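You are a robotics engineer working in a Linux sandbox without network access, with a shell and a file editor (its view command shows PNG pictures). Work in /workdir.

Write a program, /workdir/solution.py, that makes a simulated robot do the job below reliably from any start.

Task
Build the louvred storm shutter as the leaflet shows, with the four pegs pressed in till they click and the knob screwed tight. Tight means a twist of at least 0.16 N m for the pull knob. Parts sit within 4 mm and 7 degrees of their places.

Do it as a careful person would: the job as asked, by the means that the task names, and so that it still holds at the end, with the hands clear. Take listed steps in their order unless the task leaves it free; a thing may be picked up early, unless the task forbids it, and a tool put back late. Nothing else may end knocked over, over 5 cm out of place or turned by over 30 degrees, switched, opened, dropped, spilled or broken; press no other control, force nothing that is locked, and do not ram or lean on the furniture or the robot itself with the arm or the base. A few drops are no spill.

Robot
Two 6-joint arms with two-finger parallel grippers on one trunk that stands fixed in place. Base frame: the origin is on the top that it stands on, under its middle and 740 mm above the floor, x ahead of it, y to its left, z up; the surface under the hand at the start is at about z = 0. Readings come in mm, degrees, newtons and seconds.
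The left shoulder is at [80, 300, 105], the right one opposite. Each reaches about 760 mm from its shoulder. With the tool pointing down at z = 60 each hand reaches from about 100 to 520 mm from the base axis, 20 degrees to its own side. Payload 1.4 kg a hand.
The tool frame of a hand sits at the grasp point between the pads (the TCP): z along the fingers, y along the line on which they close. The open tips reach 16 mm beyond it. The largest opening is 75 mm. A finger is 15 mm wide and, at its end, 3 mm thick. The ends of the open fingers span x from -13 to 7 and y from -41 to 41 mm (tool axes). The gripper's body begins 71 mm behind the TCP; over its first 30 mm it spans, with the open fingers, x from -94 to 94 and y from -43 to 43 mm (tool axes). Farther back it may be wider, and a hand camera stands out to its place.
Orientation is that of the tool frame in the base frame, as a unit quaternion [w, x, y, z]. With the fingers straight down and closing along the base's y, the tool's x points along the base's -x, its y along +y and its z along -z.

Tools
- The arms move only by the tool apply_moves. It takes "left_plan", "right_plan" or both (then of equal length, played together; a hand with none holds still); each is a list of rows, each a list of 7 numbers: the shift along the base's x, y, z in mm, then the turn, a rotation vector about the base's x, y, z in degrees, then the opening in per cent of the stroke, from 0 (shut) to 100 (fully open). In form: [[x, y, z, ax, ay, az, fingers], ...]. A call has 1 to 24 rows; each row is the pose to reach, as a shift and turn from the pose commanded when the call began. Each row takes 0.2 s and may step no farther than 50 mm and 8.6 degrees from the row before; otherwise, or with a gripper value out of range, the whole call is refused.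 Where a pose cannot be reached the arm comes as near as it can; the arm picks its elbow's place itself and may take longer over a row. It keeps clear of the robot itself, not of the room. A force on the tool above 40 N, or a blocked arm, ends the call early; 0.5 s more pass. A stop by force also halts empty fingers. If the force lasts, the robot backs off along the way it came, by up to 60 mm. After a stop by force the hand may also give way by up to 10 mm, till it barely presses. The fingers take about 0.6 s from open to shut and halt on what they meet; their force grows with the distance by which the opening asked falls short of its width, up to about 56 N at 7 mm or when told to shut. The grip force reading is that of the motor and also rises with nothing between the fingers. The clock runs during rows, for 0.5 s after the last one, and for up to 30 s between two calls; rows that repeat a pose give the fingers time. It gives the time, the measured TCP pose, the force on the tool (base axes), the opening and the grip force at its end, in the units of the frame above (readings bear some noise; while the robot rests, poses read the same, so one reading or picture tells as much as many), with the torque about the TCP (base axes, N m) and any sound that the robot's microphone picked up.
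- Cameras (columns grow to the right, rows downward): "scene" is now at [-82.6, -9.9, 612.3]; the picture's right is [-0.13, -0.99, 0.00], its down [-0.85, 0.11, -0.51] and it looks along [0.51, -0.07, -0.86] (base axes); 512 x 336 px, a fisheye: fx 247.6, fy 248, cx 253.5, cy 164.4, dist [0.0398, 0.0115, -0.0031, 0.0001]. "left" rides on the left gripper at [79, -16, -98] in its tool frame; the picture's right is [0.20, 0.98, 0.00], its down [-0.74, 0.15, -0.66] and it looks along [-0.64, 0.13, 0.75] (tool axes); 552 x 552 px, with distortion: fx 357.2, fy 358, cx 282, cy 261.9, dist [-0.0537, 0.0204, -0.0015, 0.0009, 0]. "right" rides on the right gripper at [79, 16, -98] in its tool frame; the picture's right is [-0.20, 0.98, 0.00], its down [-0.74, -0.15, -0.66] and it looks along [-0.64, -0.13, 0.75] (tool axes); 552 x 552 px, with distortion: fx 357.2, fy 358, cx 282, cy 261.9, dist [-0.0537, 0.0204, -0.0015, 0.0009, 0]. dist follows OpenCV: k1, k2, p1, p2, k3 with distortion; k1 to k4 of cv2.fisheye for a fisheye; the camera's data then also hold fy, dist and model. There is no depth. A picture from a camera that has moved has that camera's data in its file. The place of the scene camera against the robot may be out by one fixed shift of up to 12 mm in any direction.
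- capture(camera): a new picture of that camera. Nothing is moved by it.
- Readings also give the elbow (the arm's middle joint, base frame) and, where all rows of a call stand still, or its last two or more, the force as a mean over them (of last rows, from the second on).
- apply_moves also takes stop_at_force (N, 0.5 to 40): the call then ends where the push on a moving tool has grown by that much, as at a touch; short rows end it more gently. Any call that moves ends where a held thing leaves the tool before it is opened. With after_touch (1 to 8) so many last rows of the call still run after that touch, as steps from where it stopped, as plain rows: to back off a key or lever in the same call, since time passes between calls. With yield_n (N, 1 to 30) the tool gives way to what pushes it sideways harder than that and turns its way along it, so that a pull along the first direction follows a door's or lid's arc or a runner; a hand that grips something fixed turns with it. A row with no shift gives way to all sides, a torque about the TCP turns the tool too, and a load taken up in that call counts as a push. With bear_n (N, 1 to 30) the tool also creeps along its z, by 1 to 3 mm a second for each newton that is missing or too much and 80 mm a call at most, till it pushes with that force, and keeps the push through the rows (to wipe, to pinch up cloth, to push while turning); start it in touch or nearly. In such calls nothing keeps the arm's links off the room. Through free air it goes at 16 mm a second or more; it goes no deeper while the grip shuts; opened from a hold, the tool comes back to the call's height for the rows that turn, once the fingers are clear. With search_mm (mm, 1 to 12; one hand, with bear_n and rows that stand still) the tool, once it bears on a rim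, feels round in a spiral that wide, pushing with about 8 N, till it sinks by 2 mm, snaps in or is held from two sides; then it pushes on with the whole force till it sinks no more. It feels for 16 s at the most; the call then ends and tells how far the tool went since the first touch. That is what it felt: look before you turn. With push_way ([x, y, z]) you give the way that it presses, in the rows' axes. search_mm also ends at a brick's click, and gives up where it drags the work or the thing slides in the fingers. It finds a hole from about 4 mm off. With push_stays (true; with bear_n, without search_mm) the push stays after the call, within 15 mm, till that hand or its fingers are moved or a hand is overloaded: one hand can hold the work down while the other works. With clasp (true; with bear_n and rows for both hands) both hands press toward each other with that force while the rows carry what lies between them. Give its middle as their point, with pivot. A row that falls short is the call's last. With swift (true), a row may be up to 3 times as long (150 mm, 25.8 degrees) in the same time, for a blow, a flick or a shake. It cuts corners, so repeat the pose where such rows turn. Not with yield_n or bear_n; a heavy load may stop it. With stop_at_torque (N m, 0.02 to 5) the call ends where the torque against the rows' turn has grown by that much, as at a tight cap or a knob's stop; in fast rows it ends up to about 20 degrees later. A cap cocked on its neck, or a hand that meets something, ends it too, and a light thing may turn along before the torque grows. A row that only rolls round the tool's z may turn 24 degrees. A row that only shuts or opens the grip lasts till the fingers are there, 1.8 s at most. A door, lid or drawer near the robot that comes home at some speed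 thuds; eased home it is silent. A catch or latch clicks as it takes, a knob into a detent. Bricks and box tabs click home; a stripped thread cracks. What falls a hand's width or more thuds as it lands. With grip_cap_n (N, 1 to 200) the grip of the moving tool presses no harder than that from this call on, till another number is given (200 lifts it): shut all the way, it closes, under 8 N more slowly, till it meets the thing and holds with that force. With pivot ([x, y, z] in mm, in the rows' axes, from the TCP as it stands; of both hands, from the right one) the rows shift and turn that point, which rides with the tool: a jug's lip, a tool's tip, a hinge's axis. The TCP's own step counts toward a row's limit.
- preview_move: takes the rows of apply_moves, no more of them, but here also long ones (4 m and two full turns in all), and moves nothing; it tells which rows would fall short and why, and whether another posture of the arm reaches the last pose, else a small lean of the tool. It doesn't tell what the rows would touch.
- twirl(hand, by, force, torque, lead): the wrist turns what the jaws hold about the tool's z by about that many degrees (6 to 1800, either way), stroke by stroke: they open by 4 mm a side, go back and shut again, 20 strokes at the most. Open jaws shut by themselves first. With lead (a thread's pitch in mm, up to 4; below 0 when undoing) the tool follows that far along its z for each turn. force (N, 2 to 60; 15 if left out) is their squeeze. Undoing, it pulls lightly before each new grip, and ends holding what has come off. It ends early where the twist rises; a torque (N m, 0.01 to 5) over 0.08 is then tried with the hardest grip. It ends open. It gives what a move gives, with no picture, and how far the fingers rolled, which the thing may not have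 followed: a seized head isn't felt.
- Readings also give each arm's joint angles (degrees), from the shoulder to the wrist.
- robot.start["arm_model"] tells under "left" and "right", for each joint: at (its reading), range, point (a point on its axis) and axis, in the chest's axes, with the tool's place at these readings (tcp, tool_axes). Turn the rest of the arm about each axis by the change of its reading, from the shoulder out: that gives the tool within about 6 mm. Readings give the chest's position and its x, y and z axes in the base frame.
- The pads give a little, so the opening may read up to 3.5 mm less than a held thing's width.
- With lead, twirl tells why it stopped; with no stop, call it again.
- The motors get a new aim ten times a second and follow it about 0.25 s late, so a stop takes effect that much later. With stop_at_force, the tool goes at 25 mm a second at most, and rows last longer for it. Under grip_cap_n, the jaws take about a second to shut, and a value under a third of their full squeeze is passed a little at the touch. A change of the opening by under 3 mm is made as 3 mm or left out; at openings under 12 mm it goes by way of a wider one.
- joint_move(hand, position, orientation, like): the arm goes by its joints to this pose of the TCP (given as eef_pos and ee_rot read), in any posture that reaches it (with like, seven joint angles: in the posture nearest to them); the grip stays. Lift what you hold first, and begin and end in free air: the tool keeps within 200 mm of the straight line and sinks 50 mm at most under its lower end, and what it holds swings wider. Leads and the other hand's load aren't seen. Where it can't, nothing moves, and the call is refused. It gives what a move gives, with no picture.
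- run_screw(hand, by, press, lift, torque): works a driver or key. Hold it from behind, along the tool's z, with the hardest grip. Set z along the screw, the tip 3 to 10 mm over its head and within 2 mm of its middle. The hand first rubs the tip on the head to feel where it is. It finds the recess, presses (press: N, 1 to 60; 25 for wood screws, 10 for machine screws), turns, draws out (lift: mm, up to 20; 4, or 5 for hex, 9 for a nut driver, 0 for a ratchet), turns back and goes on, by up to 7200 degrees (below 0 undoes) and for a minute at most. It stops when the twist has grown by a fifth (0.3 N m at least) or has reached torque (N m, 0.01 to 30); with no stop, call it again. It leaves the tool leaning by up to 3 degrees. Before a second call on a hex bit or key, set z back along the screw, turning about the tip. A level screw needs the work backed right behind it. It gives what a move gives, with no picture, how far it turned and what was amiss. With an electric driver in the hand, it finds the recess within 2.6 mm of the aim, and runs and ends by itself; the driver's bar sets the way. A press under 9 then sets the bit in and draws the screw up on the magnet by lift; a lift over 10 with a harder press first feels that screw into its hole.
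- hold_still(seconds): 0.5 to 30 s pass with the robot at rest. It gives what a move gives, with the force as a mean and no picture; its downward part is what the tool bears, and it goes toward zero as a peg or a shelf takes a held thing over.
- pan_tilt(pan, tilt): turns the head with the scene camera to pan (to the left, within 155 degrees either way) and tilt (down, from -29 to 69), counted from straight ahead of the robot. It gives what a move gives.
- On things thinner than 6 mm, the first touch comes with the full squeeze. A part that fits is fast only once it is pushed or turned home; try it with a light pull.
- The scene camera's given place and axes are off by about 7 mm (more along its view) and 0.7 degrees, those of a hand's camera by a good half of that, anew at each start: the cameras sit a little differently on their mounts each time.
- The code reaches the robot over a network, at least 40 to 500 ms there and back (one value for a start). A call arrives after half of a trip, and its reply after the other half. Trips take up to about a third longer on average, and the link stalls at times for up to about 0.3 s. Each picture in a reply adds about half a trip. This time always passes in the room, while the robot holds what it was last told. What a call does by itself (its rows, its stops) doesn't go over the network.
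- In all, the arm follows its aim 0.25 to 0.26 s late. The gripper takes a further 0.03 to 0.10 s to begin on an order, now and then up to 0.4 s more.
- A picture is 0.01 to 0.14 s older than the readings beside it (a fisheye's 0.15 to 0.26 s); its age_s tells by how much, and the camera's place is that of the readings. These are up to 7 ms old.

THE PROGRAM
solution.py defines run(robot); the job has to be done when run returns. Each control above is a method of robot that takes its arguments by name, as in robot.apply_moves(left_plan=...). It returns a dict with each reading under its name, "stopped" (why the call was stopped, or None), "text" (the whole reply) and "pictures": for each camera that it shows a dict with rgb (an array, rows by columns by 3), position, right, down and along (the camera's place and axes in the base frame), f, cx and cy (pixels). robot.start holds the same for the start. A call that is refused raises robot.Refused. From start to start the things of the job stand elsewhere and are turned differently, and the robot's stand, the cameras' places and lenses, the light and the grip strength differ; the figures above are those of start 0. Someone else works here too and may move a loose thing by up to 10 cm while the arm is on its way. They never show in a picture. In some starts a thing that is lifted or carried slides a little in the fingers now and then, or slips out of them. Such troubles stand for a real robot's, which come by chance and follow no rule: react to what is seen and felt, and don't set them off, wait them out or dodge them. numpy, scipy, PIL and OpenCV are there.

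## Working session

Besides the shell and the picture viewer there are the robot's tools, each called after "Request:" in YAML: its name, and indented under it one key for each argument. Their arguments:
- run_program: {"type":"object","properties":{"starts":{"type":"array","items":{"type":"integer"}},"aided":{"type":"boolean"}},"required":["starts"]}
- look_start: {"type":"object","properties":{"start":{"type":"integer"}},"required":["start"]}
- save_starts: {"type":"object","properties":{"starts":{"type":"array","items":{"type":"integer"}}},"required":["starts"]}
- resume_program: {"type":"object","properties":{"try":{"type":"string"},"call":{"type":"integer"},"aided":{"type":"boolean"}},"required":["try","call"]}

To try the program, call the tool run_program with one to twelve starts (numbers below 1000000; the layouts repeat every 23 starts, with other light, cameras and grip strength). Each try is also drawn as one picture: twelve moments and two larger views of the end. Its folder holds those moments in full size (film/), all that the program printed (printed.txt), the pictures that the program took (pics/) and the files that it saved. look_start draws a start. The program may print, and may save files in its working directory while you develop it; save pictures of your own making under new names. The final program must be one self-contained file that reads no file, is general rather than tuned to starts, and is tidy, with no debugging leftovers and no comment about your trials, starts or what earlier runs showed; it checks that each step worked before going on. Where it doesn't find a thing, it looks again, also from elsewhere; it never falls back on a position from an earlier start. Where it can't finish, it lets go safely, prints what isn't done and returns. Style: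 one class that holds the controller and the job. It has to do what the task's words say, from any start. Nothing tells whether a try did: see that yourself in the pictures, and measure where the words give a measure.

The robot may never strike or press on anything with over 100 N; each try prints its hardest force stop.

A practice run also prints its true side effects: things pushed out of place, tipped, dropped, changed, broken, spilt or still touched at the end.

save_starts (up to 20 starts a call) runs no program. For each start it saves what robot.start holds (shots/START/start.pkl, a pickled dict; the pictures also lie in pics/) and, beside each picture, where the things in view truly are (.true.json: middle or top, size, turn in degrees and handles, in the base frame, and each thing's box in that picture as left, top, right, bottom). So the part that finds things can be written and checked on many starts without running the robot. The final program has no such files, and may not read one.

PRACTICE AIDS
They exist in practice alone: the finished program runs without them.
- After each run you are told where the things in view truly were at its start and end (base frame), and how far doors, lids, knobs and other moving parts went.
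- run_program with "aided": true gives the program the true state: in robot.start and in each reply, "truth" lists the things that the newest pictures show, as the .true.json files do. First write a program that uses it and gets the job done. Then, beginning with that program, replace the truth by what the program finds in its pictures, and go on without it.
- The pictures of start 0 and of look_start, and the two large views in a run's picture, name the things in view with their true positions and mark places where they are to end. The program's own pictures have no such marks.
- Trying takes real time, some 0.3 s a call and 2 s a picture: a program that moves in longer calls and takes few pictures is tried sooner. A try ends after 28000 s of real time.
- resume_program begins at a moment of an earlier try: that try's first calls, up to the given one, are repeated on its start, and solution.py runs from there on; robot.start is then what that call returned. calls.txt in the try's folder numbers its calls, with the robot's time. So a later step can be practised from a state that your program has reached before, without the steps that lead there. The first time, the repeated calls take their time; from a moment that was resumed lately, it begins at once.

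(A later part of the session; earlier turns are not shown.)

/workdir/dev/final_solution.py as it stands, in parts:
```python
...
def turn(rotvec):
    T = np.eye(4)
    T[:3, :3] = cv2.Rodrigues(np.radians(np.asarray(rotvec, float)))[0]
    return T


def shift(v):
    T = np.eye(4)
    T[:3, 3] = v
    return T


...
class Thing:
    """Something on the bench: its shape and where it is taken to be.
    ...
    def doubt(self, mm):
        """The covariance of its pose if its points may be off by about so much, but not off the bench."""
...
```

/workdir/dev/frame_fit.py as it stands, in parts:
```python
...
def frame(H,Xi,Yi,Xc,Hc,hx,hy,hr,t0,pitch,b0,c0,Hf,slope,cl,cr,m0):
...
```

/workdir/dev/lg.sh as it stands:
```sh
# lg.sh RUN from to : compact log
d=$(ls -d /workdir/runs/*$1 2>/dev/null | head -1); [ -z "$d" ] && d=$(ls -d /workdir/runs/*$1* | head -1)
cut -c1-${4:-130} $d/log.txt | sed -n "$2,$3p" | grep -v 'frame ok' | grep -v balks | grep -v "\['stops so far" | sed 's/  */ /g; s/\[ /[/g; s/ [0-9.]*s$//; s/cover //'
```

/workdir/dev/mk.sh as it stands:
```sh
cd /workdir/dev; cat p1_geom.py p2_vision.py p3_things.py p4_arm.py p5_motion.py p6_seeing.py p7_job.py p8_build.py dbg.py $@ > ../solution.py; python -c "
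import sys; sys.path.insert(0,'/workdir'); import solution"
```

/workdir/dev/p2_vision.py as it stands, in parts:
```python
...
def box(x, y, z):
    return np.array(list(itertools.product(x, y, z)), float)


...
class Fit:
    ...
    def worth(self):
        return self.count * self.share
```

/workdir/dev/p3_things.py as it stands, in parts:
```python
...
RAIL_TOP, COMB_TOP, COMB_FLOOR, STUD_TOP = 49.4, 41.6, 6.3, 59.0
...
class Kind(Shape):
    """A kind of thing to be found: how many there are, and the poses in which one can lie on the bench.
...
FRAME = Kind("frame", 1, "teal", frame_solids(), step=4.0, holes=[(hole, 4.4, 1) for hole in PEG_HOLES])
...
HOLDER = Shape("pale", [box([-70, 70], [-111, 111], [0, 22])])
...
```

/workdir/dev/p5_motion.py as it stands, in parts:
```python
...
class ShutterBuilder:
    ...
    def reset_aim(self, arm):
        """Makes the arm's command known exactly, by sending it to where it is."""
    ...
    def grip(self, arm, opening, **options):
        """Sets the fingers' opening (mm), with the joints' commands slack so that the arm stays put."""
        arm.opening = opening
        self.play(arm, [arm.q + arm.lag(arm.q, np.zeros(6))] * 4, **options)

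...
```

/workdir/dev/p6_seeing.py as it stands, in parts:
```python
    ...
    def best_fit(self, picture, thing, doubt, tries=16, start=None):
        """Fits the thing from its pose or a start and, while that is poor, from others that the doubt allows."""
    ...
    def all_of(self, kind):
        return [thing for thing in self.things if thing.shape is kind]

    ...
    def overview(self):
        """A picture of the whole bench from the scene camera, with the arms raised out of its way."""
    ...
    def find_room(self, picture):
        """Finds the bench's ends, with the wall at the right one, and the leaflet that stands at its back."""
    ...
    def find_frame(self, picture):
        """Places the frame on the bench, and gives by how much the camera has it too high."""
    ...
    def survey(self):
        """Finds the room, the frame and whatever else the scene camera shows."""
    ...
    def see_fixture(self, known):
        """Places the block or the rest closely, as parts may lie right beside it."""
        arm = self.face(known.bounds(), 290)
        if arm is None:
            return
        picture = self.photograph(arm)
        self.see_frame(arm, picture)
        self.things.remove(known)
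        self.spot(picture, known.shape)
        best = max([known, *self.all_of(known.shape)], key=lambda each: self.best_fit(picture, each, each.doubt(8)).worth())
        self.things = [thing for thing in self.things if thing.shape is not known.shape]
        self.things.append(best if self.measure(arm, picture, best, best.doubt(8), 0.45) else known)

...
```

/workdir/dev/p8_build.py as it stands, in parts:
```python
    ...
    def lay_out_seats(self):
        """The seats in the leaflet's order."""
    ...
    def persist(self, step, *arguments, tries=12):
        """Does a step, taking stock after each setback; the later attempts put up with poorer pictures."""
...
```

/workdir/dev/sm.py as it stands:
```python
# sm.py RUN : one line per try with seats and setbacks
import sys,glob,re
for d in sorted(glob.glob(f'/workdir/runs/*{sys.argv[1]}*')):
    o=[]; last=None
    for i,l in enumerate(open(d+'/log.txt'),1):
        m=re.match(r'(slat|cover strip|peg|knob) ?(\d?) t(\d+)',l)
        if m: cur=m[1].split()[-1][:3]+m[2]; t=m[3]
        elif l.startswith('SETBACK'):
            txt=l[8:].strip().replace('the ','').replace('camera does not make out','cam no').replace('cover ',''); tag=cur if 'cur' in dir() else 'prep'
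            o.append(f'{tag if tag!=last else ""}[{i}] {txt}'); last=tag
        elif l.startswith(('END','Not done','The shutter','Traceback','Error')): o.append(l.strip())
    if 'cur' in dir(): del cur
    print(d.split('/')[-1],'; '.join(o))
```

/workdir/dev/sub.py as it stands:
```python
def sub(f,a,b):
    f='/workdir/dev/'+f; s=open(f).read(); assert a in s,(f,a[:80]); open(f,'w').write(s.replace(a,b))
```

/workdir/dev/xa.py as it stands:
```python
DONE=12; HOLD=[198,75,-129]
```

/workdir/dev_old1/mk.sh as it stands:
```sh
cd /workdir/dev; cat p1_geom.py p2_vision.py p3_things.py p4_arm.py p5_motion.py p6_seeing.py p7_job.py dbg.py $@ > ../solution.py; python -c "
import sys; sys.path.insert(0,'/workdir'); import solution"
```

View /workdir/v/a.png

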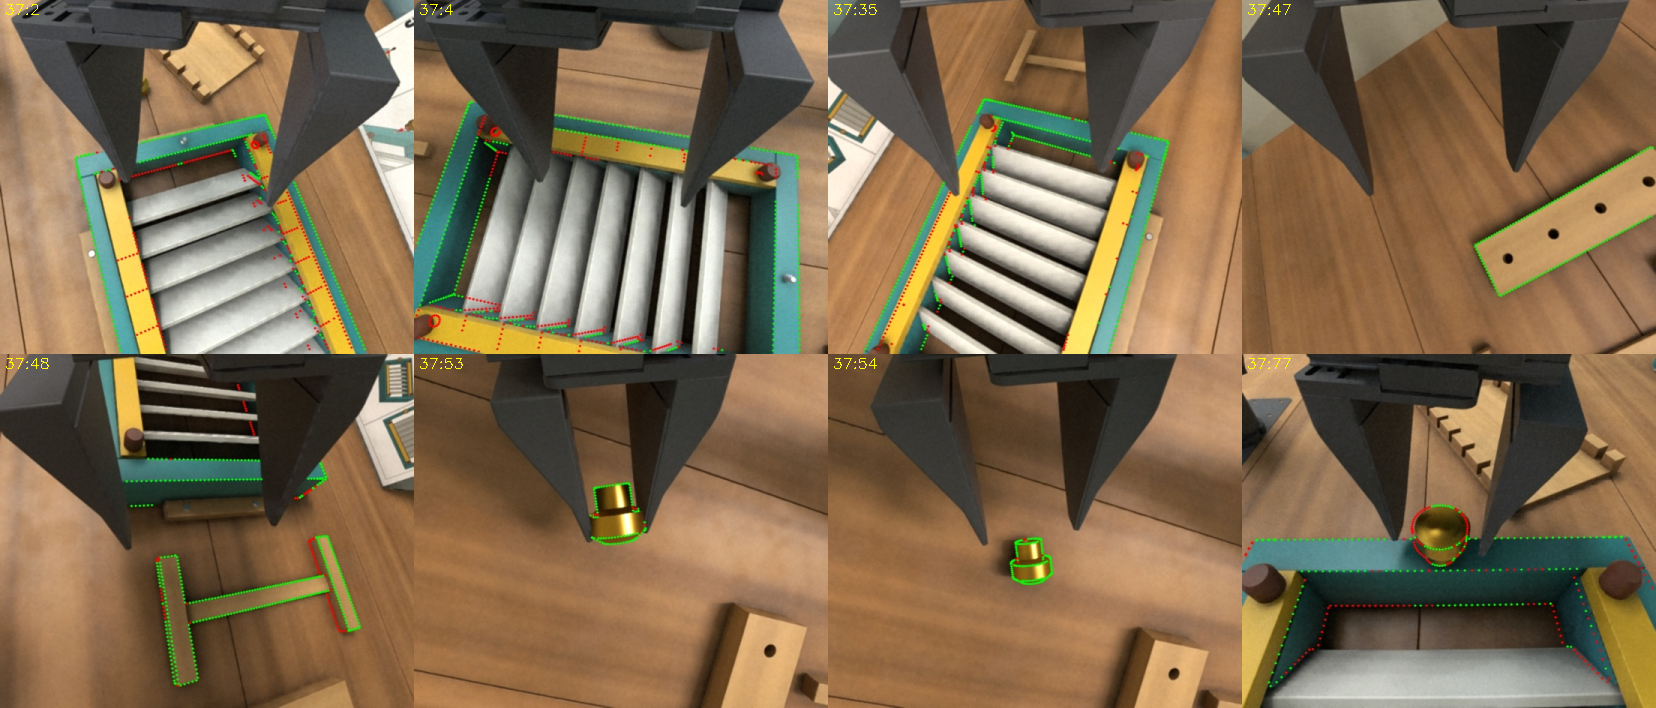

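Request:
resume_program:
  try: "053_start136"
  call: 1153

```text
start 136: the program ran to its end; ended at 2933 s after 427 calls; force stops 0; side effects: none; picture: runs/056_start136/film.png
truly, at the start (base frame, mm): louvre slat middle [256.0, 147.0, 29.0], turned -129.0 degrees; louvre slat middle [237.0, 123.0, 29.0], turned -129.0 degrees; louvre slat middle [217.0, 99.0, 29.0], turned -129.0 degrees; louvre slat middle [198.0, 75.0, 29.0], turned -129.0 degrees; louvre slat middle [178.0, 51.0, 29.0], turned -129.0 degrees; louvre slat middle [159.0, 27.0, 29.0], turned -129.0 degrees; louvre slat middle [139.0, 3.0, 29.0], turned -129.0 degrees; cover strip middle [433.0, -571.0, 20.0], turned -179.0 degrees; cover strip middle [236.0, -772.0, 6.0], turned -151.0 degrees; shutter peg middle [119.0, -571.0, 8.0], turned -125.0 degrees; shutter peg middle [446.0, -665.0, 8.0], turned -137.0 degrees; pull knob middle [538.0, -427.0, 14.0], turned -160.0 degrees; peg block middle [293.0, -645.0, 11.0], turned -90.0 degrees; bead rest middle [338.0, -535.0, 7.0], turned -89.0 degrees; slat holder middle [198.0, 75.0, 11.0], turned -129.0 degrees; paint tin middle [738.0, 290.0, 53.0], turned -80.0 degrees
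truly, at the end (base frame, mm): louvre slat middle [314.0, -361.0, 23.0], turned -90.0 degrees; louvre slat middle [312.0, -327.0, 23.0], turned -90.0 degrees; louvre slat middle [313.0, -293.0, 23.0], turned 90.0 degrees; louvre slat middle [313.0, -259.0, 23.0], turned 90.0 degrees; louvre slat middle [313.0, -225.0, 23.0], turned -90.0 degrees; louvre slat middle [314.0, -191.0, 23.0], turned 90.0 degrees; louvre slat middle [313.0, -157.0, 23.0], turned 90.0 degrees; cover strip middle [226.0, -260.0, 48.0], turned -89.0 degrees; cover strip middle [402.0, -260.0, 48.0], turned 90.0 degrees; shutter peg middle [403.0, -124.0, 48.0], turned -135.0 degrees; shutter peg middle [225.0, -124.0, 48.0], turned 167.0 degrees; shutter peg middle [469.0, -580.0, 7.0], turned -148.0 degrees; shutter peg middle [402.0, -396.0, 48.0], turned -115.0 degrees; pull knob middle [538.0, -427.0, 14.0], turned -160.0 degrees; shutter frame middle [314.0, -260.0, 30.0], turned -90.0 degrees; slat holder middle [199.0, 76.0, 11.0], turned -130.0 degrees
not make out the frame

END t 2932.1
```

```bash
cd /workdir/dev; sh lg.sh 056_start136 1 200 150 | cut -c1-150 | grep -v "frame NO\|twist\|press" | head -60
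```

```text
SETBACK the left camera does not make out the frame.
SETBACK the left camera does not make out the frame.
SETBACK the left camera does not make out the frame.
SETBACK the left camera does not make out the frame.
SETBACK the left camera does not make out the frame.
SETBACK the right camera does not make out the frame.
SETBACK the right camera does not make out the frame.
SETBACK the right camera does not make out the frame.
SETBACK the right camera does not make out the frame.
SETBACK the right camera does not make out the frame.
SETBACK the right camera does not make out the frame.
SETBACK the right camera does not make out the frame.
SETBACK the right camera does not make out the frame.
SETBACK the right camera does not make out the frame.
SETBACK the right camera does not make out the frame.
SETBACK the right camera does not make out the frame.
SETBACK the right camera does not make out the frame.
ost recent call last):
 File "solution.py", line 2395, in run
 try: d.build()
 ~~~~~~~^^
 File "solution.py", line 2409, in build
 for arm in s.arms: s.persist(s.calibrate, arm)
 ~~~~~~~~~^^^^^^^^^^^^^^^^^^
 File "solution.py", line 2235, in persist
 return step(*arguments)
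 File "solution.py", line 1296, in calibrate
 raise Setback(f"the {arm.hand} camera does not make out the frame")
<run_path>.SETBACK the right camera does not make out the frame

END t 2932.1
```

```bash
cd /workdir/dev; cat > x24.py <<'EOF'
class Dev(Dev):
    def build(s):
        for arm in s.arms: s.reset_aim(arm)
        for arm in s.arms: s.grip(arm, 75)
        picture = s.overview(); s.find_room(picture); s.scene_error = s.find_frame(picture); s.lay_out_seats()
        s.slots = [np.eye(4)]
        s.things += [Thing(HOLDER, shift(HOLD[:2] + [0]) @ turn(Z * (HOLD[2] + 90)))]
        s.frame.shape = Kind('frame', 1, 'teal', [box([-115, 115], [-170, 170], [0, RAIL_TOP])], step=3.0)
        for arm in s.arms: s.persist(s.calibrate, arm)
        s.frame.shape = FRAME
        for seat in s.seats[:DONE]:
            seat.part = Thing(seat.kind, seat.home); seat.part.sure = seat.part.real = seat.done = True; s.things.append(seat.part)
        s.survey()
        for seat in s.seats:
            if not seat.done: s.persist(s.fill, seat, tries=10); break
EOF
sh mk.sh x24.py xa.py
```

```text
(no output)
```

Request:
resume_program:
  try: "053_start136"
  call: 1153

```text
start 136: the program ran to its end; ended at 2011 s after 292 calls; force stops 0; side effects: none; picture: runs/057_start136/film.png
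truly, at the start (base frame, mm): louvre slat middle [256.0, 147.0, 29.0], turned -129.0 degrees; louvre slat middle [237.0, 123.0, 29.0], turned -129.0 degrees; louvre slat middle [217.0, 99.0, 29.0], turned -129.0 degrees; louvre slat middle [198.0, 75.0, 29.0], turned -129.0 degrees; louvre slat middle [178.0, 51.0, 29.0], turned -129.0 degrees; louvre slat middle [159.0, 27.0, 29.0], turned -129.0 degrees; louvre slat middle [139.0, 3.0, 29.0], turned -129.0 degrees; cover strip middle [433.0, -571.0, 20.0], turned -179.0 degrees; cover strip middle [236.0, -772.0, 6.0], turned -151.0 degrees; shutter peg middle [119.0, -571.0, 8.0], turned -125.0 degrees; shutter peg middle [446.0, -665.0, 8.0], turned -137.0 degrees; pull knob middle [538.0, -427.0, 14.0], turned -160.0 degrees; peg block middle [293.0, -645.0, 11.0], turned -90.0 degrees; bead rest middle [338.0, -535.0, 7.0], turned -89.0 degrees; slat holder middle [198.0, 75.0, 11.0], turned -129.0 degrees; paint tin middle [738.0, 290.0, 53.0], turned -80.0 degrees
truly, at the end (base frame, mm): louvre slat middle [314.0, -361.0, 23.0], turned -90.0 degrees; louvre slat middle [312.0, -327.0, 23.0], turned -90.0 degrees; louvre slat middle [313.0, -293.0, 23.0], turned 90.0 degrees; louvre slat middle [313.0, -259.0, 23.0], turned 90.0 degrees; louvre slat middle [313.0, -225.0, 23.0], turned -90.0 degrees; louvre slat middle [314.0, -191.0, 23.0], turned 90.0 degrees; louvre slat middle [313.0, -157.0, 23.0], turned 90.0 degrees; cover strip middle [224.0, -259.0, 48.0], turned -90.0 degrees; cover strip middle [402.0, -260.0, 48.0], turned 90.0 degrees; shutter peg middle [225.0, -124.0, 48.0], turned 167.0 degrees; shutter peg middle [224.0, -396.0, 48.0], turned -24.0 degrees; shutter peg middle [402.0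, -396.0, 48.0], turned -115.0 degrees; pull knob middle [538.0, -427.0, 14.0], turned -160.0 degrees; shutter frame middle [314.0, -260.0, 30.0], turned -90.0 degrees; bead rest middle [351.0, -542.0, 7.0], turned -87.0 degrees; peg block middle [293.0, -645.0, 11.0], turned -90.0 degrees
eat.
peg 4 t1840 call86
END t 2010.7
```

```bash
cd /workdir/dev; sh lg.sh 057_start136 1 200 150 | cut -c1-150 | grep -v "frame NO\|twist\|press" | head -70
```

```text
 #9 l peg block NO n1 0.00/0.0 x7 d [-0. -0. 0. 0. 0. 0.]
 #10 r rest ok n221 0.60/0.6 x7 d [-18.9 -8.9 -0. -0.1 0.1 0.3]
 survey [('?', [540.0, -147.0]), ('frame', [282.0, -251.0]), ('strip', [371.0, -252.0]), ('cover strip', [193.0, -251.0]), ('peg', [372.0, -116
peg 4 t1739 call51
 #11 r strip ok n156 1.00/1.0 x1 d [1.2 -0.5 0.3 -0. 0. 0.6]
 offset [2.6 -0.5 -0. ]
 #13 r peg block ok n161 0.69/0.8 x7 d [-13.3 2.5 -0. 0. 0. -1.4]
 #14 r rest ok n205 0.59/0.6 x7 d [-3.7 0.4 -1.8 0.2 0.2 0.1]
 survey [('?', [540.0, -147.0]), ('frame', [282.0, -251.0]), ('strip', [371.0, -252.0]), ('cover strip', [194.0, -251.0]), ('peg', [372.0, -116
 look_at [454. -580. 8.] peg
 forget peg [454. -580. 8.]
 #15 r peg ok n67 0.85/0.8 x1 d [-0.8 1.2 -0. 0.8 0.1 -0.7]
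 #16 r peg NO n29 0.33/0.3 x8 d [0.6 0.6 0.6 1.3 1.5 -0.6]
 forget peg [431. -518. 8.]
SETBACK no hand can bring a peg to its seat.
peg 4 t1840 call86
 #17 r strip ok n162 1.00/1.0 x1 d [-0.2 -0.1 0.1 -0. -0. 0.2]
 offset [2.81 -0.62 -0. ]
 look_at [431. -518. 10.] None
 #18 r peg ok n86 0.85/0.8 x1 d [0.2 0.3 -0.5 0.1 0.3 2.6]
 plan @[442. -520.]>R31>@[464. -358.]>R4>@[192. -387.] t1848
 #19 r peg ok n73 0.84/0.8 x1 d [-0.7 -1.2 -0. 0.1 2.2 1.1]
 #20 r peg ok n68 0.79/0.8 x3 d [0.2 0.6 0.2 -0.3 -0.5 -0. ]
 #21 r peg* ok n56 0.84/0.9 x1 d [1.5 -0.4 0.1 0.1 -0.4 -0.1]
 plan @[436. -520.]>Rh>@[462. -276.]>R4>@[192. -387.] t1876
 #22 r peg* ok n55 0.82/0.9 x1 d [0.6 0.2 -0.3 0.1 -0.3 -0. ]
 #23 r peg ok n71 0.82/0.9 x1 d [-2.2 0.6 -0.7 -2.4 6.1 0.5]
 plan @[462. -276.]>R4>@[192. -387.] t1892
 #24 r peg ok n43 0.91/1.0 x1 d [-0.4 -1.9 -1. 1. -0.1 -0.3]
 #25 r peg ok n49 0.96/0.9 x1 d [0.8 -0. 0.1 -0.1 0.4 -0.2]
 #26 r peg* NO n22 0.67/0.6 x4 d [-0.4 0.8 0.8 0.1 0. 0. ]
 #26 r peg* NO n25 0.74/0.8 x15 d [-0.6 1.4 0.9 -1. 0.9 -1.3]
 #26 r peg* ok n19 0.76/0.6 x4 d [-0.3 0.7 0.7 0.1 0. 0. ]
 plan @[455. -258.]>Rh>@[192. -387.] t1914
 #27 r peg* ok n31 0.94/0.9 x1 d [0. 0. 0.2 0. 0. 0. ]
 miss 21.2 [-1.82 -0.05 -20.89 -0.28 1.21 0.23]
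 #28 r peg* ok n32 0.97/1.0 x1 d [-0. -0. -0.3 -0.1 -0.1 0. ]
 miss 1.6 [0.64 -0.93 -1.13 0.32 -0.29 -0.42]
 #29 r strip NO n19 0.83/0.0 x2 d [0.2 0. 0. -0. 0. 0. ]
 #29 r strip NO n21 0.84/0.0 x8 d [0.1 0. 0. -0. -0. 0.1]
 #29 r strip NO n19 0.83/0.0 x2 d [0.2 0. 0. -0. 0. 0. ]
 offset [2.81 -0.62 -0. ]
 #30 r peg* ok n29 1.00/1.0 x1 d [-0. 0. 0.3 -0. -0. -0. ]
 miss 13.9 [3.33 -1.64 -13.35 0.37 -0.28 -0.4 ]
 #31 r peg* ok n28 0.93/0.9 x1 d [-0. -0. -0.6 -0.1 -0. -0. ]
 miss 1.4 [0.92 -0.6 0.83 0.17 0.29 0.4 ]
 lowered [0.78 -1.12 2.17 -0.27 -0.66 -0.25]
 lowered [1.74 0.88 0.11 -0.12 -0.09 0.2 ]
 #32 r peg* ok n28 0.97/0.9 x1 d [-0.1 0.1 -1. -0. -0. 0. ]
 in hole 9.0 [0.34 -0.37 8.27 -0.25 -0.11 -0.08]
 #33 r peg ok n42 0.93/0.9 x1 d [0.1 -0.3 0.8 -1.3 0.2 0.1]
 seated [0.12 -0.35 10.82 -1.29 0.17 -0. ]
 #34 r strip ok n78 1.00/1.0 x1 d [-0.6 0.2 0.2 0. -0. -0.2]
 offset [-0.89 0.16 -0. ]
 #35 r peg ok n45 0.88/0.9 x1 d [0.3 -0.4 -0.2 0.4 -0.3 0.3]
 proud 10.655266334173248 [0.35 -0.71 10.66 -0.69 0.8 100.35]
 width 14.3
 TEXT 2004.2 ['heard: snap']
 #36 r peg ok n34 0.71/0.8 x5 d [0. -0.2 -0.4 -0. -0. 0. ]
 seated [0. -0.23 -0.39 -0.02 -0.03 0. ]
END t 2010.7
```

```bash
cd /workdir/dev; cat > e.py <<'EOF'
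from sub import sub
sub('p6_seeing.py','''        best = max([known, *self.all_of(known.shape)], key=lambda each: self.best_fit(picture, each, each.doubt(8)).worth())
''','''        rivals = [known, *self.all_of(known.shape)]
        best = max(rivals, key=lambda rival: self.best_fit(picture, rival, rival.doubt(8)).worth())
''')
EOF
python e.py; sh mk.sh
```

```text
(no output)
```

Request:
run_program:
  starts: [142,143,144,145,146,148,150,151,152,153,154,155]

```text
start 142: the program ran to its end; ended at 2089 s after 1898 calls; force stops 0; side effects: none; picture: runs/058_start142/film.png
truly, at the start (base frame, mm): louvre slat middle [269.0, 191.0, 29.0], turned -74.0 degrees; louvre slat middle [278.0, 161.0, 29.0], turned -74.0 degrees; louvre slat middle [287.0, 132.0, 29.0], turned -74.0 degrees; louvre slat middle [296.0, 102.0, 29.0], turned -74.0 degrees; louvre slat middle [304.0, 72.0, 29.0], turned -74.0 degrees; louvre slat middle [313.0, 43.0, 29.0], turned -74.0 degrees; louvre slat middle [322.0, 13.0, 29.0], turned -74.0 degrees; cover strip middle [188.0, -491.0, 16.0], turned -5.0 degrees; cover strip middle [338.0, -562.0, 20.0], turned 0.0 degrees; shutter peg middle [412.0, -743.0, 8.0], turned -43.0 degrees; shutter peg middle [558.0, -669.0, 8.0], turned 18.0 degrees; shutter peg middle [154.0, -558.0, 8.0], turned 150.0 degrees; pull knob middle [555.0, -426.0, 14.0], turned -77.0 degrees; peg block middle [293.0, -645.0, 11.0], turned -90.0 degrees; bead rest middle [338.0, -535.0, 7.0], turned -90.0 degrees; slat holder middle [296.0, 102.0, 11.0], turned -74.0 degrees
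truly, at the end (base frame, mm): louvre slat middle [312.0, -361.0, 23.0], turned -90.0 degrees; louvre slat middle [313.0, -327.0, 23.0], turned -90.0 degrees; louvre slat middle [313.0, -293.0, 23.0], turned -90.0 degrees; louvre slat middle [314.0, -259.0, 23.0], turned -90.0 degrees; louvre slat middle [313.0, -225.0, 23.0], turned -90.0 degrees; louvre slat middle [315.0, -191.0, 23.0], turned -90.0 degrees; louvre slat middle [315.0, -157.0, 23.0], turned -90.0 degrees; cover strip middle [403.0, -260.0, 48.0], turned 90.0 degrees; cover strip middle [224.0, -258.0, 48.0], turned 90.0 degrees; shutter peg middle [224.0, -395.0, 48.0], turned 130.0 degrees; pull knob middle [314.0, -100.0, 64.0], turned -130.0 degrees
7
The shutter is built.
END t 2089.3

start 143: the program ran to its end; ended at 2018 s after 1620 calls; force stops 0; side effects: none; picture: runs/058_start143/film.png
truly, at the start (base frame, mm): louvre slat middle [273.0, 200.0, 29.0], turned -113.0 degrees; louvre slat middle [261.0, 171.0, 29.0], turned -113.0 degrees; louvre slat middle [249.0, 143.0, 29.0], turned -113.0 degrees; louvre slat middle [237.0, 114.0, 29.0], turned -113.0 degrees; louvre slat middle [225.0, 86.0, 29.0], turned -113.0 degrees; louvre slat middle [212.0, 57.0, 29.0], turned -113.0 degrees; louvre slat middle [200.0, 29.0, 29.0], turned -113.0 degrees; cover strip middle [339.0, -494.0, 20.0], turned -173.0 degrees; cover strip middle [376.0, -564.0, 20.0], turned 11.0 degrees; shutter peg middle [42.0, -477.0, 8.0], turned -128.0 degrees; shutter peg middle [54.0, -586.0, 8.0], turned -74.0 degrees; shutter frame middle [313.0, -260.0, 30.0], turned -90.0 degrees; leaflet middle [654.0, -377.0, 133.0], turned -84.0 degrees; slat holder middle [237.0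, 114.0, 11.0], turned -113.0 degrees; bead rest middle [371.0, -537.0, 7.0], turned -79.0 degrees; paint tin middle [738.0, 290.0, 53.0], turned -80.0 degrees
truly, at the end (base frame, mm): louvre slat middle [315.0, -361.0, 23.0], turned -90.0 degrees; louvre slat middle [314.0, -327.0, 23.0], turned -90.0 degrees; louvre slat middle [314.0, -293.0, 23.0], turned -90.0 degrees; louvre slat middle [315.0, -259.0, 23.0], turned -90.0 degrees; louvre slat middle [313.0, -225.0, 23.0], turned -90.0 degrees; louvre slat middle [314.0, -191.0, 23.0], turned -90.0 degrees; louvre slat middle [312.0, -157.0, 23.0], turned -90.0 degrees; cover strip middle [403.0, -260.0, 48.0], turned -90.0 degrees; cover strip middle [225.0, -260.0, 48.0], turned 90.0 degrees; pull knob middle [313.0, -100.0, 64.0], turned 42.0 degrees
0
The shutter is built.
END t 2018.0

start 144: the program ran to its end; ended at 2454 s after 2872 calls; force stops 0; side effects: none; picture: runs/058_start144/film.png
truly, at the start (base frame, mm): louvre slat middle [442.0, 194.0, 29.0], turned -90.0 degrees; louvre slat middle [442.0, 163.0, 29.0], turned -90.0 degrees; louvre slat middle [442.0, 132.0, 29.0], turned -90.0 degrees; louvre slat middle [442.0, 101.0, 29.0], turned -90.0 degrees; louvre slat middle [442.0, 70.0, 29.0], turned -90.0 degrees; louvre slat middle [441.0, 39.0, 29.0], turned -90.0 degrees; louvre slat middle [441.0, 8.0, 29.0], turned -90.0 degrees; cover strip middle [224.0, -760.0, 6.0], turned -22.0 degrees; cover strip middle [134.0, -517.0, 14.0], turned -171.0 degrees; shutter peg middle [143.0, -607.0, 8.0], turned 151.0 degrees; shutter peg middle [91.0, -436.0, 8.0], turned -93.0 degrees; shutter peg middle [500.0, -369.0, 8.0], turned -94.0 degrees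; pull knob middle [642.0, -637.0, 14.0], turned 15.0 degrees; shutter frame middle [313.0, -260.0, 30.0], turned -90.0 degrees; slat holder middle [442.0, 101.0, 11.0], turned -90.0 degrees; bead rest middle [338.0, -535.0, 7.0], turned -90.0 degrees
truly, at the end (base frame, mm): louvre slat middle [314.0, -361.0, 23.0], turned -90.0 degrees; louvre slat middle [312.0, -327.0, 23.0], turned -90.0 degrees; louvre slat middle [313.0, -293.0, 23.0], turned -90.0 degrees; louvre slat middle [314.0, -259.0, 23.0], turned -90.0 degrees; louvre slat middle [314.0, -225.0, 23.0], turned -90.0 degrees; louvre slat middle [313.0, -191.0, 23.0], turned -90.0 degrees; louvre slat middle [314.0, -157.0, 23.0], turned -90.0 degrees; cover strip middle [225.0, -259.0, 48.0], turned 90.0 degrees; cover strip middle [402.0, -260.0, 48.0], turned 90.0 degrees; shutter peg middle [225.0, -123.0, 48.0], turned 105.0 degrees; shutter peg middle [403.0, -124.0, 49.0], turned 147.0 degrees; shutter peg middle [224.0, -395.0, 48.0], turned -123.0 degrees; shutter peg middle [402.0, -396.0, 48.0], turned 110.0 degrees; pull knob middle [314.0, -100.0, 64.0], turned 31.0 degrees
8
The shutter is built.
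END t 2453.9

start 145: the program ran to its end; ended at 1726 s after 1301 calls; force stops 0; side effects: none; picture: runs/058_start145/film.png
truly, at the start (base frame, mm): louvre slat middle [340.0, 280.0, 29.0], turned -90.0 degrees; louvre slat middle [340.0, 249.0, 29.0], turned -90.0 degrees; louvre slat middle [340.0, 218.0, 29.0], turned -90.0 degrees; louvre slat middle [340.0, 187.0, 29.0], turned -90.0 degrees; louvre slat middle [340.0, 156.0, 29.0], turned -90.0 degrees; louvre slat middle [341.0, 125.0, 29.0], turned -90.0 degrees; louvre slat middle [341.0, 94.0, 29.0], turned -90.0 degrees; cover strip middle [310.0, -417.0, 20.0], turned -2.0 degrees; cover strip middle [308.0, -471.0, 20.0], turned -2.0 degrees; shutter peg middle [136.0, -584.0, 8.0], turned -94.0 degrees; shutter peg middle [509.0, -240.0, 8.0], turned -63.0 degrees; shutter peg middle [549.0, -534.0, 8.0], turned 166.0 degrees; pull knob middle [431.0, -534.0, 14.0], turned -7.0 degrees; slat holder middle [340.0, 187.0, 11.0], turned -90.0 degrees; shutter frame middle [313.0, -160.0, 30.0], turned -90.0 degrees; bead rest middle [309.0, -444.0, 7.0], turned -92.0 degrees
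truly, at the end (base frame, mm): louvre slat middle [313.0, -262.0, 23.0], turned -90.0 degrees; louvre slat middle [315.0, -228.0, 23.0], turned -90.0 degrees; louvre slat middle [314.0, -194.0, 23.0], turned -90.0 degrees; louvre slat middle [314.0, -160.0, 23.0], turned -90.0 degrees; louvre slat middle [313.0, -126.0, 23.0], turned -90.0 degrees; louvre slat middle [314.0, -92.0, 23.0], turned -90.0 degrees; louvre slat middle [314.0, -58.0, 23.0], turned -90.0 degrees; cover strip middle [403.0, -160.0, 48.0], turned 90.0 degrees; cover strip middle [224.0, -160.0, 48.0], turned 90.0 degrees; shutter peg middle [224.0, -296.0, 48.0], turned 45.0 degrees; shutter peg middle [225.0, -24.0, 49.0], turned -50.0 degrees; pull knob middle [314.0, -1.0, 64.0], turned 77.0 degrees
0
The shutter is built.
END t 1726.3

start 146: the program ran to its end; ended at 2754 s after 1967 calls; force stops 0; side effects: none; picture: runs/058_start146/film.png
truly, at the start (base frame, mm): louvre slat middle [324.0, 557.0, 29.0], turned -88.0 degrees; louvre slat middle [325.0, 526.0, 29.0], turned -88.0 degrees; louvre slat middle [327.0, 495.0, 29.0], turned -88.0 degrees; louvre slat middle [328.0, 464.0, 29.0], turned -88.0 degrees; louvre slat middle [329.0, 433.0, 29.0], turned -88.0 degrees; louvre slat middle [330.0, 402.0, 29.0], turned -88.0 degrees; louvre slat middle [331.0, 371.0, 29.0], turned -88.0 degrees; cover strip middle [210.0, -72.0, 10.0], turned -5.0 degrees; cover strip middle [306.0, -161.0, 20.0], turned 3.0 degrees; shutter peg middle [508.0, -308.0, 8.0], turned -34.0 degrees; shutter peg middle [340.0, -269.0, 8.0], turned -99.0 degrees; shutter peg middle [186.0, -317.0, 8.0], turned -145.0 degrees; shutter peg middle [484.0, -115.0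, 8.0], turned 77.0 degrees; pull knob middle [545.0, -146.0, 14.0], turned -29.0 degrees; peg block middle [271.0, -239.0, 11.0], turned -86.0 degrees; slat holder middle [328.0, 464.0, 11.0], turned -88.0 degrees
truly, at the end (base frame, mm): louvre slat middle [312.0, 38.0, 23.0], turned -90.0 degrees; louvre slat middle [314.0, 72.0, 23.0], turned -90.0 degrees; louvre slat middle [313.0, 106.0, 23.0], turned -90.0 degrees; louvre slat middle [313.0, 140.0, 23.0], turned -90.0 degrees; louvre slat middle [314.0, 174.0, 23.0], turned -90.0 degrees; louvre slat middle [314.0, 208.0, 23.0], turned -90.0 degrees; louvre slat middle [313.0, 242.0, 23.0], turned -90.0 degrees; cover strip middle [225.0, 140.0, 48.0], turned 90.0 degrees; cover strip middle [403.0, 139.0, 48.0], turned 90.0 degrees; shutter peg middle [403.0, 276.0, 48.0], turned -125.0 degrees; shutter peg middle [225.0, 4.0, 48.0], turned 103.0 degrees; shutter peg middle [225.0, 276.0, 48.0], turned 155.0 degrees; pull knob middle [314.0, 299.0, 64.0], turned -108.0 degrees
1
The shutter is built.
END t 2753.8

start 148: the program ran to its end; ended at 2040 s after 1674 calls; force stops 0; side effects: none; picture: runs/058_start148/film.png
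truly, at the start (base frame, mm): louvre slat middle [270.0, 699.0, 29.0], turned -100.0 degrees; louvre slat middle [264.0, 668.0, 29.0], turned -100.0 degrees; louvre slat middle [259.0, 638.0, 29.0], turned -100.0 degrees; louvre slat middle [254.0, 607.0, 29.0], turned -100.0 degrees; louvre slat middle [249.0, 577.0, 29.0], turned -100.0 degrees; louvre slat middle [244.0, 546.0, 29.0], turned -100.0 degrees; louvre slat middle [238.0, 516.0, 29.0], turned -100.0 degrees; cover strip middle [124.0, 20.0, 6.0], turned 85.0 degrees; cover strip middle [462.0, -118.0, 14.0], turned -81.0 degrees; shutter peg middle [293.0, -225.0, 8.0], turned 139.0 degrees; shutter peg middle [175.0, -244.0, 8.0], turned -105.0 degrees; shutter peg middle [200.0, -25.0, 8.0], turned -167.0 degrees; shutter peg middle [474.0, 116.0, 8.0], turned -156.0 degrees; pull knob middle [655.0, -6.0, 14.0], turned 124.0 degrees; shutter frame middle [313.0, 240.0, 30.0], turned -90.0 degrees; peg block middle [293.0, -145.0, 11.0], turned -90.0 degrees
truly, at the end (base frame, mm): louvre slat middle [314.0, 139.0, 23.0], turned -90.0 degrees; louvre slat middle [315.0, 173.0, 23.0], turned -90.0 degrees; louvre slat middle [315.0, 207.0, 23.0], turned -90.0 degrees; louvre slat middle [313.0, 241.0, 23.0], turned -90.0 degrees; louvre slat middle [314.0, 275.0, 23.0], turned -90.0 degrees; louvre slat middle [313.0, 309.0, 23.0], turned -90.0 degrees; louvre slat middle [313.0, 343.0, 23.0], turned -90.0 degrees; cover strip middle [403.0, 241.0, 48.0], turned 90.0 degrees; cover strip middle [225.0, 240.0, 48.0], turned -90.0 degrees; shutter peg middle [225.0, 377.0, 48.0], turned -84.0 degrees; shutter peg middle [403.0, 377.0, 48.0], turned 147.0 degrees; shutter peg middle [225.0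, 104.0, 48.0], turned 151.0 degrees; pull knob middle [314.0, 400.0, 64.0], turned 126.0 degrees
9
The shutter is built.
END t 2039.8

start 150: the program did not end by itself; ended at 1506 s after 1014 calls; force stops 0; side effects: none; picture: runs/058_start150/film.png
truly, at the start (base frame, mm): louvre slat middle [376.0, 482.0, 29.0], turned -79.0 degrees; louvre slat middle [382.0, 451.0, 29.0], turned -79.0 degrees; louvre slat middle [388.0, 421.0, 29.0], turned -79.0 degrees; louvre slat middle [394.0, 390.0, 29.0], turned -79.0 degrees; louvre slat middle [399.0, 360.0, 29.0], turned -79.0 degrees; louvre slat middle [405.0, 329.0, 29.0], turned -79.0 degrees; louvre slat middle [411.0, 299.0, 29.0], turned -79.0 degrees; cover strip middle [338.0, -208.0, 20.0], turned 0.0 degrees; cover strip middle [338.0, -262.0, 20.0], turned 0.0 degrees; shutter peg middle [565.0, -306.0, 8.0], turned -106.0 degrees; shutter peg middle [545.0, -237.0, 8.0], turned 46.0 degrees; shutter peg middle [519.0, -131.0, 8.0], turned 69.0 degrees; shutter peg middle [48.0, -143.0, 8.0], turned -112.0 degrees; pull knob middle [350.0, -469.0, 14.0], turned 147.0 degrees; slat holder middle [394.0, 390.0, 11.0], turned -79.0 degrees; bead rest middle [338.0, -235.0, 7.0], turned -90.0 degrees
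truly, at the end (base frame, mm): louvre slat middle [312.0, -62.0, 23.0], turned -90.0 degrees; louvre slat middle [314.0, -28.0, 23.0], turned -90.0 degrees; louvre slat middle [314.0, 6.0, 23.0], turned -90.0 degrees; louvre slat middle [313.0, 40.0, 23.0], turned -90.0 degrees; louvre slat middle [314.0, 74.0, 23.0], turned -90.0 degrees; louvre slat middle [313.0, 108.0, 23.0], turned -90.0 degrees; louvre slat middle [313.0, 142.0, 23.0], turned -90.0 degrees; cover strip middle [402.0, 40.0, 48.0], turned 90.0 degrees; cover strip middle [226.0, 40.0, 48.0], turned 91.0 degrees; shutter peg middle [224.0, 176.0, 48.0], turned -134.0 degrees; shutter peg middle [402.0, -96.0, 49.0], turned -160.0 degrees; shutter peg middle [402.0, 176.0, 48.0], turned -143.0 degrees; shutter peg middle [48.0, -143.0, 8.0], turned -112.0 degrees; pull knob middle [350.0, -469.0, 14.0], turned 147.0 degrees

start 151: the program ran to its end; ended at 2569 s after 1464 calls; force stops 0; side effects: none; picture: runs/058_start151/film.png
truly, at the start (base frame, mm): louvre slat middle [237.0, 293.0, 29.0], turned -89.0 degrees; louvre slat middle [237.0, 262.0, 29.0], turned -89.0 degrees; louvre slat middle [238.0, 231.0, 29.0], turned -89.0 degrees; louvre slat middle [239.0, 200.0, 29.0], turned -89.0 degrees; louvre slat middle [239.0, 169.0, 29.0], turned -89.0 degrees; louvre slat middle [240.0, 138.0, 29.0], turned -89.0 degrees; louvre slat middle [240.0, 107.0, 29.0], turned -89.0 degrees; cover strip middle [291.0, -418.0, 20.0], turned -4.0 degrees; cover strip middle [310.0, -675.0, 6.0], turned 17.0 degrees; shutter peg middle [80.0, -427.0, 8.0], turned 153.0 degrees; shutter peg middle [489.0, -188.0, 8.0], turned -23.0 degrees; shutter peg middle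 [506.0, -298.0, 8.0], turned 54.0 degrees; pull knob middle [473.0, -363.0, 14.0], turned -109.0 degrees; shutter frame middle [313.0, -160.0, 30.0], turned -90.0 degrees; slat holder middle [239.0, 200.0, 11.0], turned -89.0 degrees; bead rest middle [289.0, -445.0, 7.0], turned -94.0 degrees
truly, at the end (base frame, mm): louvre slat middle [314.0, -261.0, 23.0], turned -90.0 degrees; louvre slat middle [312.0, -227.0, 23.0], turned -90.0 degrees; louvre slat middle [313.0, -193.0, 23.0], turned -90.0 degrees; louvre slat middle [315.0, -159.0, 23.0], turned -90.0 degrees; louvre slat middle [313.0, -125.0, 23.0], turned -90.0 degrees; louvre slat middle [315.0, -91.0, 23.0], turned -90.0 degrees; louvre slat middle [314.0, -57.0, 23.0], turned -90.0 degrees; cover strip middle [402.0, -158.0, 48.0], turned 90.0 degrees; cover strip middle [224.0, -159.0, 48.0], turned -90.0 degrees; shutter peg middle [224.0, -295.0, 48.0], turned 32.0 degrees; shutter peg middle [225.0, -23.0, 49.0], turned 64.0 degrees; shutter peg middle [403.0, -23.0, 49.0], turned 137.0 degrees; pull knob middle [314.0, 0.0, 64.0], turned -55.0 degrees
1
The shutter is built.
END t 2569.0

start 152: the program ran to its end; ended at 2172 s after 1323 calls; force stops 0; side effects: none; picture: runs/058_start152/film.png
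truly, at the start (base frame, mm): louvre slat middle [285.0, 158.0, 29.0], turned -96.0 degrees; louvre slat middle [282.0, 127.0, 29.0], turned -96.0 degrees; louvre slat middle [279.0, 96.0, 29.0], turned -96.0 degrees; louvre slat middle [276.0, 65.0, 29.0], turned -96.0 degrees; louvre slat middle [273.0, 34.0, 29.0], turned -96.0 degrees; louvre slat middle [270.0, 4.0, 29.0], turned -96.0 degrees; louvre slat middle [267.0, -27.0, 29.0], turned -96.0 degrees; cover strip middle [179.0, -477.0, 6.0], turned 178.0 degrees; cover strip middle [317.0, -570.0, 20.0], turned 3.0 degrees; shutter peg middle [71.0, -542.0, 8.0], turned 134.0 degrees; pull knob middle [474.0, -361.0, 14.0], turned -65.0 degrees; shutter frame middle [313.0, -260.0, 30.0], turned -90.0 degrees; leaflet middle [623.0, -169.0, 133.0], turned -93.0 degrees; slat holder middle [276.0, 65.0, 11.0], turned -96.0 degrees; bead rest middle [315.0, -543.0, 7.0], turned -87.0 degrees; paint tin middle [738.0, 290.0, 53.0], turned -80.0 degrees
truly, at the end (base frame, mm): louvre slat middle [314.0, -361.0, 23.0], turned -90.0 degrees; louvre slat middle [313.0, -327.0, 23.0], turned -90.0 degrees; louvre slat middle [314.0, -293.0, 23.0], turned -90.0 degrees; louvre slat middle [315.0, -259.0, 23.0], turned -90.0 degrees; louvre slat middle [313.0, -225.0, 23.0], turned -90.0 degrees; louvre slat middle [313.0, -191.0, 23.0], turned -90.0 degrees; louvre slat middle [315.0, -157.0, 23.0], turned -90.0 degrees; cover strip middle [225.0, -259.0, 48.0], turned -90.0 degrees; cover strip middle [403.0, -260.0, 48.0], turned 90.0 degrees; pull knob middle [314.0, -100.0, 64.0], turned -27.0 degrees
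0
The shutter is built.
END t 2172.2

start 153: the program ran to its end; ended at 2138 s after 1409 calls; force stops 0; side effects: none; picture: runs/058_start153/film.png
truly, at the start (base frame, mm): louvre slat middle [284.0, 224.0, 29.0], turned -110.0 degrees; louvre slat middle [274.0, 195.0, 29.0], turned -110.0 degrees; louvre slat middle [263.0, 166.0, 29.0], turned -110.0 degrees; louvre slat middle [252.0, 137.0, 29.0], turned -110.0 degrees; louvre slat middle [241.0, 108.0, 29.0], turned -110.0 degrees; louvre slat middle [231.0, 79.0, 29.0], turned -110.0 degrees; louvre slat middle [220.0, 50.0, 29.0], turned -110.0 degrees; cover strip middle [143.0, -438.0, 17.0], turned 4.0 degrees; cover strip middle [288.0, -512.0, 20.0], turned 0.0 degrees; shutter peg middle [93.0, -503.0, 8.0], turned -123.0 degrees; shutter peg middle [523.0, -481.0, 8.0], turned 16.0 degrees; shutter peg middle [191.0, -700.0, 8.0], turned 175.0 degrees; shutter peg middle [439.0, -434.0, 8.0], turned 29.0 degrees; leaflet middle [538.0, -179.0, 133.0], turned -91.0 degrees; shutter frame middle [263.0, -210.0, 30.0], turned -90.0 degrees; slat holder middle [252.0, 137.0, 11.0], turned -110.0 degrees
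truly, at the end (base frame, mm): louvre slat middle [261.0, -312.0, 23.0], turned -90.0 degrees; louvre slat middle [263.0, -278.0, 23.0], turned -90.0 degrees; louvre slat middle [262.0, -244.0, 23.0], turned -90.0 degrees; louvre slat middle [263.0, -210.0, 23.0], turned -90.0 degrees; louvre slat middle [262.0, -176.0, 23.0], turned 90.0 degrees; louvre slat middle [263.0, -142.0, 23.0], turned 90.0 degrees; louvre slat middle [264.0, -108.0, 23.0], turned -90.0 degrees; cover strip middle [174.0, -211.0, 48.0], turned -90.0 degrees; cover strip middle [352.0, -212.0, 48.0], turned 90.0 degrees; shutter peg middle [174.0, -347.0, 48.0], turned 27.0 degrees; pull knob middle [263.0, -52.0, 64.0], turned -5.0 degrees
4
The shutter is built.
END t 2137.4

start 154: the program ran to its end; ended at 1653 s after 1135 calls; force stops 0; side effects: none; picture: runs/058_start154/film.png
truly, at the start (base frame, mm): louvre slat middle [369.0, 521.0, 29.0], turned -114.0 degrees; louvre slat middle [356.0, 492.0, 29.0], turned -114.0 degrees; louvre slat middle [344.0, 464.0, 29.0], turned -114.0 degrees; louvre slat middle [331.0, 436.0, 29.0], turned -114.0 degrees; louvre slat middle [318.0, 407.0, 29.0], turned -114.0 degrees; louvre slat middle [306.0, 379.0, 29.0], turned -114.0 degrees; louvre slat middle [293.0, 351.0, 29.0], turned -114.0 degrees; cover strip middle [286.0, -169.0, 20.0], turned -3.0 degrees; cover strip middle [283.0, -223.0, 20.0], turned -3.0 degrees; shutter peg middle [261.0, -411.0, 8.0], turned 129.0 degrees; shutter peg middle [495.0, -276.0, 8.0], turned -51.0 degrees; shutter peg middle [432.0, -320.0, 8.0], turned -15.0 degrees; shutter peg middle [468.0, -95.0, 8.0], turned 154.0 degrees; pull knob middle [487.0,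 -390.0, 14.0], turned 19.0 degrees; peg block middle [293.0, -295.0, 11.0], turned -90.0 degrees; bead rest middle [285.0, -196.0, 7.0], turned -93.0 degrees
truly, at the end (base frame, mm): louvre slat middle [314.0, -12.0, 23.0], turned -90.0 degrees; louvre slat middle [313.0, 22.0, 23.0], turned -90.0 degrees; louvre slat middle [314.0, 56.0, 23.0], turned -90.0 degrees; louvre slat middle [313.0, 90.0, 23.0], turned -90.0 degrees; louvre slat middle [314.0, 124.0, 23.0], turned -90.0 degrees; louvre slat middle [314.0, 158.0, 23.0], turned -90.0 degrees; louvre slat middle [314.0, 192.0, 23.0], turned -90.0 degrees; cover strip middle [225.0, 90.0, 48.0], turned 90.0 degrees; cover strip middle [402.0, 90.0, 48.0], turned 90.0 degrees; shutter peg middle [403.0, 226.0, 48.0], turned -104.0 degrees; shutter peg middle [225.0, 226.0, 48.0], turned -30.0 degrees; pull knob middle [314.0, 249.0, 64.0], turned -13.0 degrees
5
The shutter is built.
END t 1652.8

start 155: the program ran to its end; ended at 2716 s after 1751 calls; force stops 0; side effects: none; picture: runs/058_start155/film.png
truly, at the start (base frame, mm): louvre slat middle [354.0, 288.0, 29.0], turned -54.0 degrees; louvre slat middle [372.0, 263.0, 29.0], turned -54.0 degrees; louvre slat middle [390.0, 238.0, 29.0], turned -54.0 degrees; louvre slat middle [408.0, 212.0, 29.0], turned -54.0 degrees; louvre slat middle [426.0, 187.0, 29.0], turned -54.0 degrees; louvre slat middle [444.0, 162.0, 29.0], turned -54.0 degrees; louvre slat middle [462.0, 137.0, 29.0], turned -54.0 degrees; cover strip middle [294.0, -398.0, 20.0], turned -5.0 degrees; cover strip middle [259.0, -468.0, 20.0], turned 177.0 degrees; shutter peg middle [112.0, -525.0, 8.0], turned 63.0 degrees; shutter peg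 middle [444.0, -478.0, 8.0], turned -174.0 degrees; shutter peg middle [476.0, -556.0, 8.0], turned -41.0 degrees; shutter peg middle [467.0, -242.0, 8.0], turned -28.0 degrees; pull knob middle [312.0, -655.0, 14.0], turned 90.0 degrees; slat holder middle [408.0, 212.0, 11.0], turned -54.0 degrees; shutter frame middle [313.0, -160.0, 30.0], turned -90.0 degrees
truly, at the end (base frame, mm): louvre slat middle [311.0, -262.0, 23.0], turned -90.0 degrees; louvre slat middle [312.0, -228.0, 23.0], turned -90.0 degrees; louvre slat middle [313.0, -194.0, 23.0], turned -90.0 degrees; louvre slat middle [313.0, -160.0, 23.0], turned -90.0 degrees; louvre slat middle [312.0, -126.0, 23.0], turned -90.0 degrees; louvre slat middle [312.0, -92.0, 23.0], turned -90.0 degrees; louvre slat middle [312.0, -58.0, 23.0], turned -90.0 degrees; cover strip middle [223.0, -160.0, 48.0], turned 90.0 degrees; cover strip middle [402.0, -160.0, 48.0], turned -90.0 degrees; shutter peg middle [401.0, -24.0, 48.0], turned 129.0 degrees; shutter peg middle [223.0, -24.0, 49.0], turned 167.0 degrees; shutter peg middle [401.0, -296.0, 48.0], turned -158.0 degrees; shutter peg middle [223.0, -296.0, 48.0], turned -164.0 degrees; pull knob middle [312.0, -1.0, 64.0], turned -162.0 degrees
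7
The shutter is built.
END t 2715.7
```

```bash
cd /workdir/dev; python sm.py 058 | sed 's/was stopped: stopped in row [0-9]* ([a-z]* hand)://g; s/; commanded pose is now measured one//g' | cut -c1-700
```

```text
058_start142 peg2[434] peg has not clicked.; [458] peg has not clicked.; The shutter is built.; END t 2089.3
058_start143 sla3[74] right arm cannot reach.; peg2[380] peg is not where it was.; The shutter is built.; END t 2018.0
058_start144 The shutter is built.; END t 2453.9
058_start145 The shutter is built.; END t 1726.3
058_start146 peg4[586] right hand missed peg.; [601] right hand missed peg.; The shutter is built.; END t 2753.8
058_start148 str1[201] left arm  held thing left tool.; peg1[295] peg is not where it was.; peg3[451] peg is not where it was.; peg4[650] right arm finds no free way.; kno[673] left arm  held thing left tool.; The shutter is built.; END t 2039.8Traceback (most recent call last):
  File "/workdir/dev/sm.py", line 5, in <module>
    for i,l in enumerate(open(d+'/log.txt'),1):
                         ~~~~^^^^^^^^^^^^^^
FileNotFoundError: [Errno 2] No such file or directory: '/workdir/runs/058_start150/log.txt'
```

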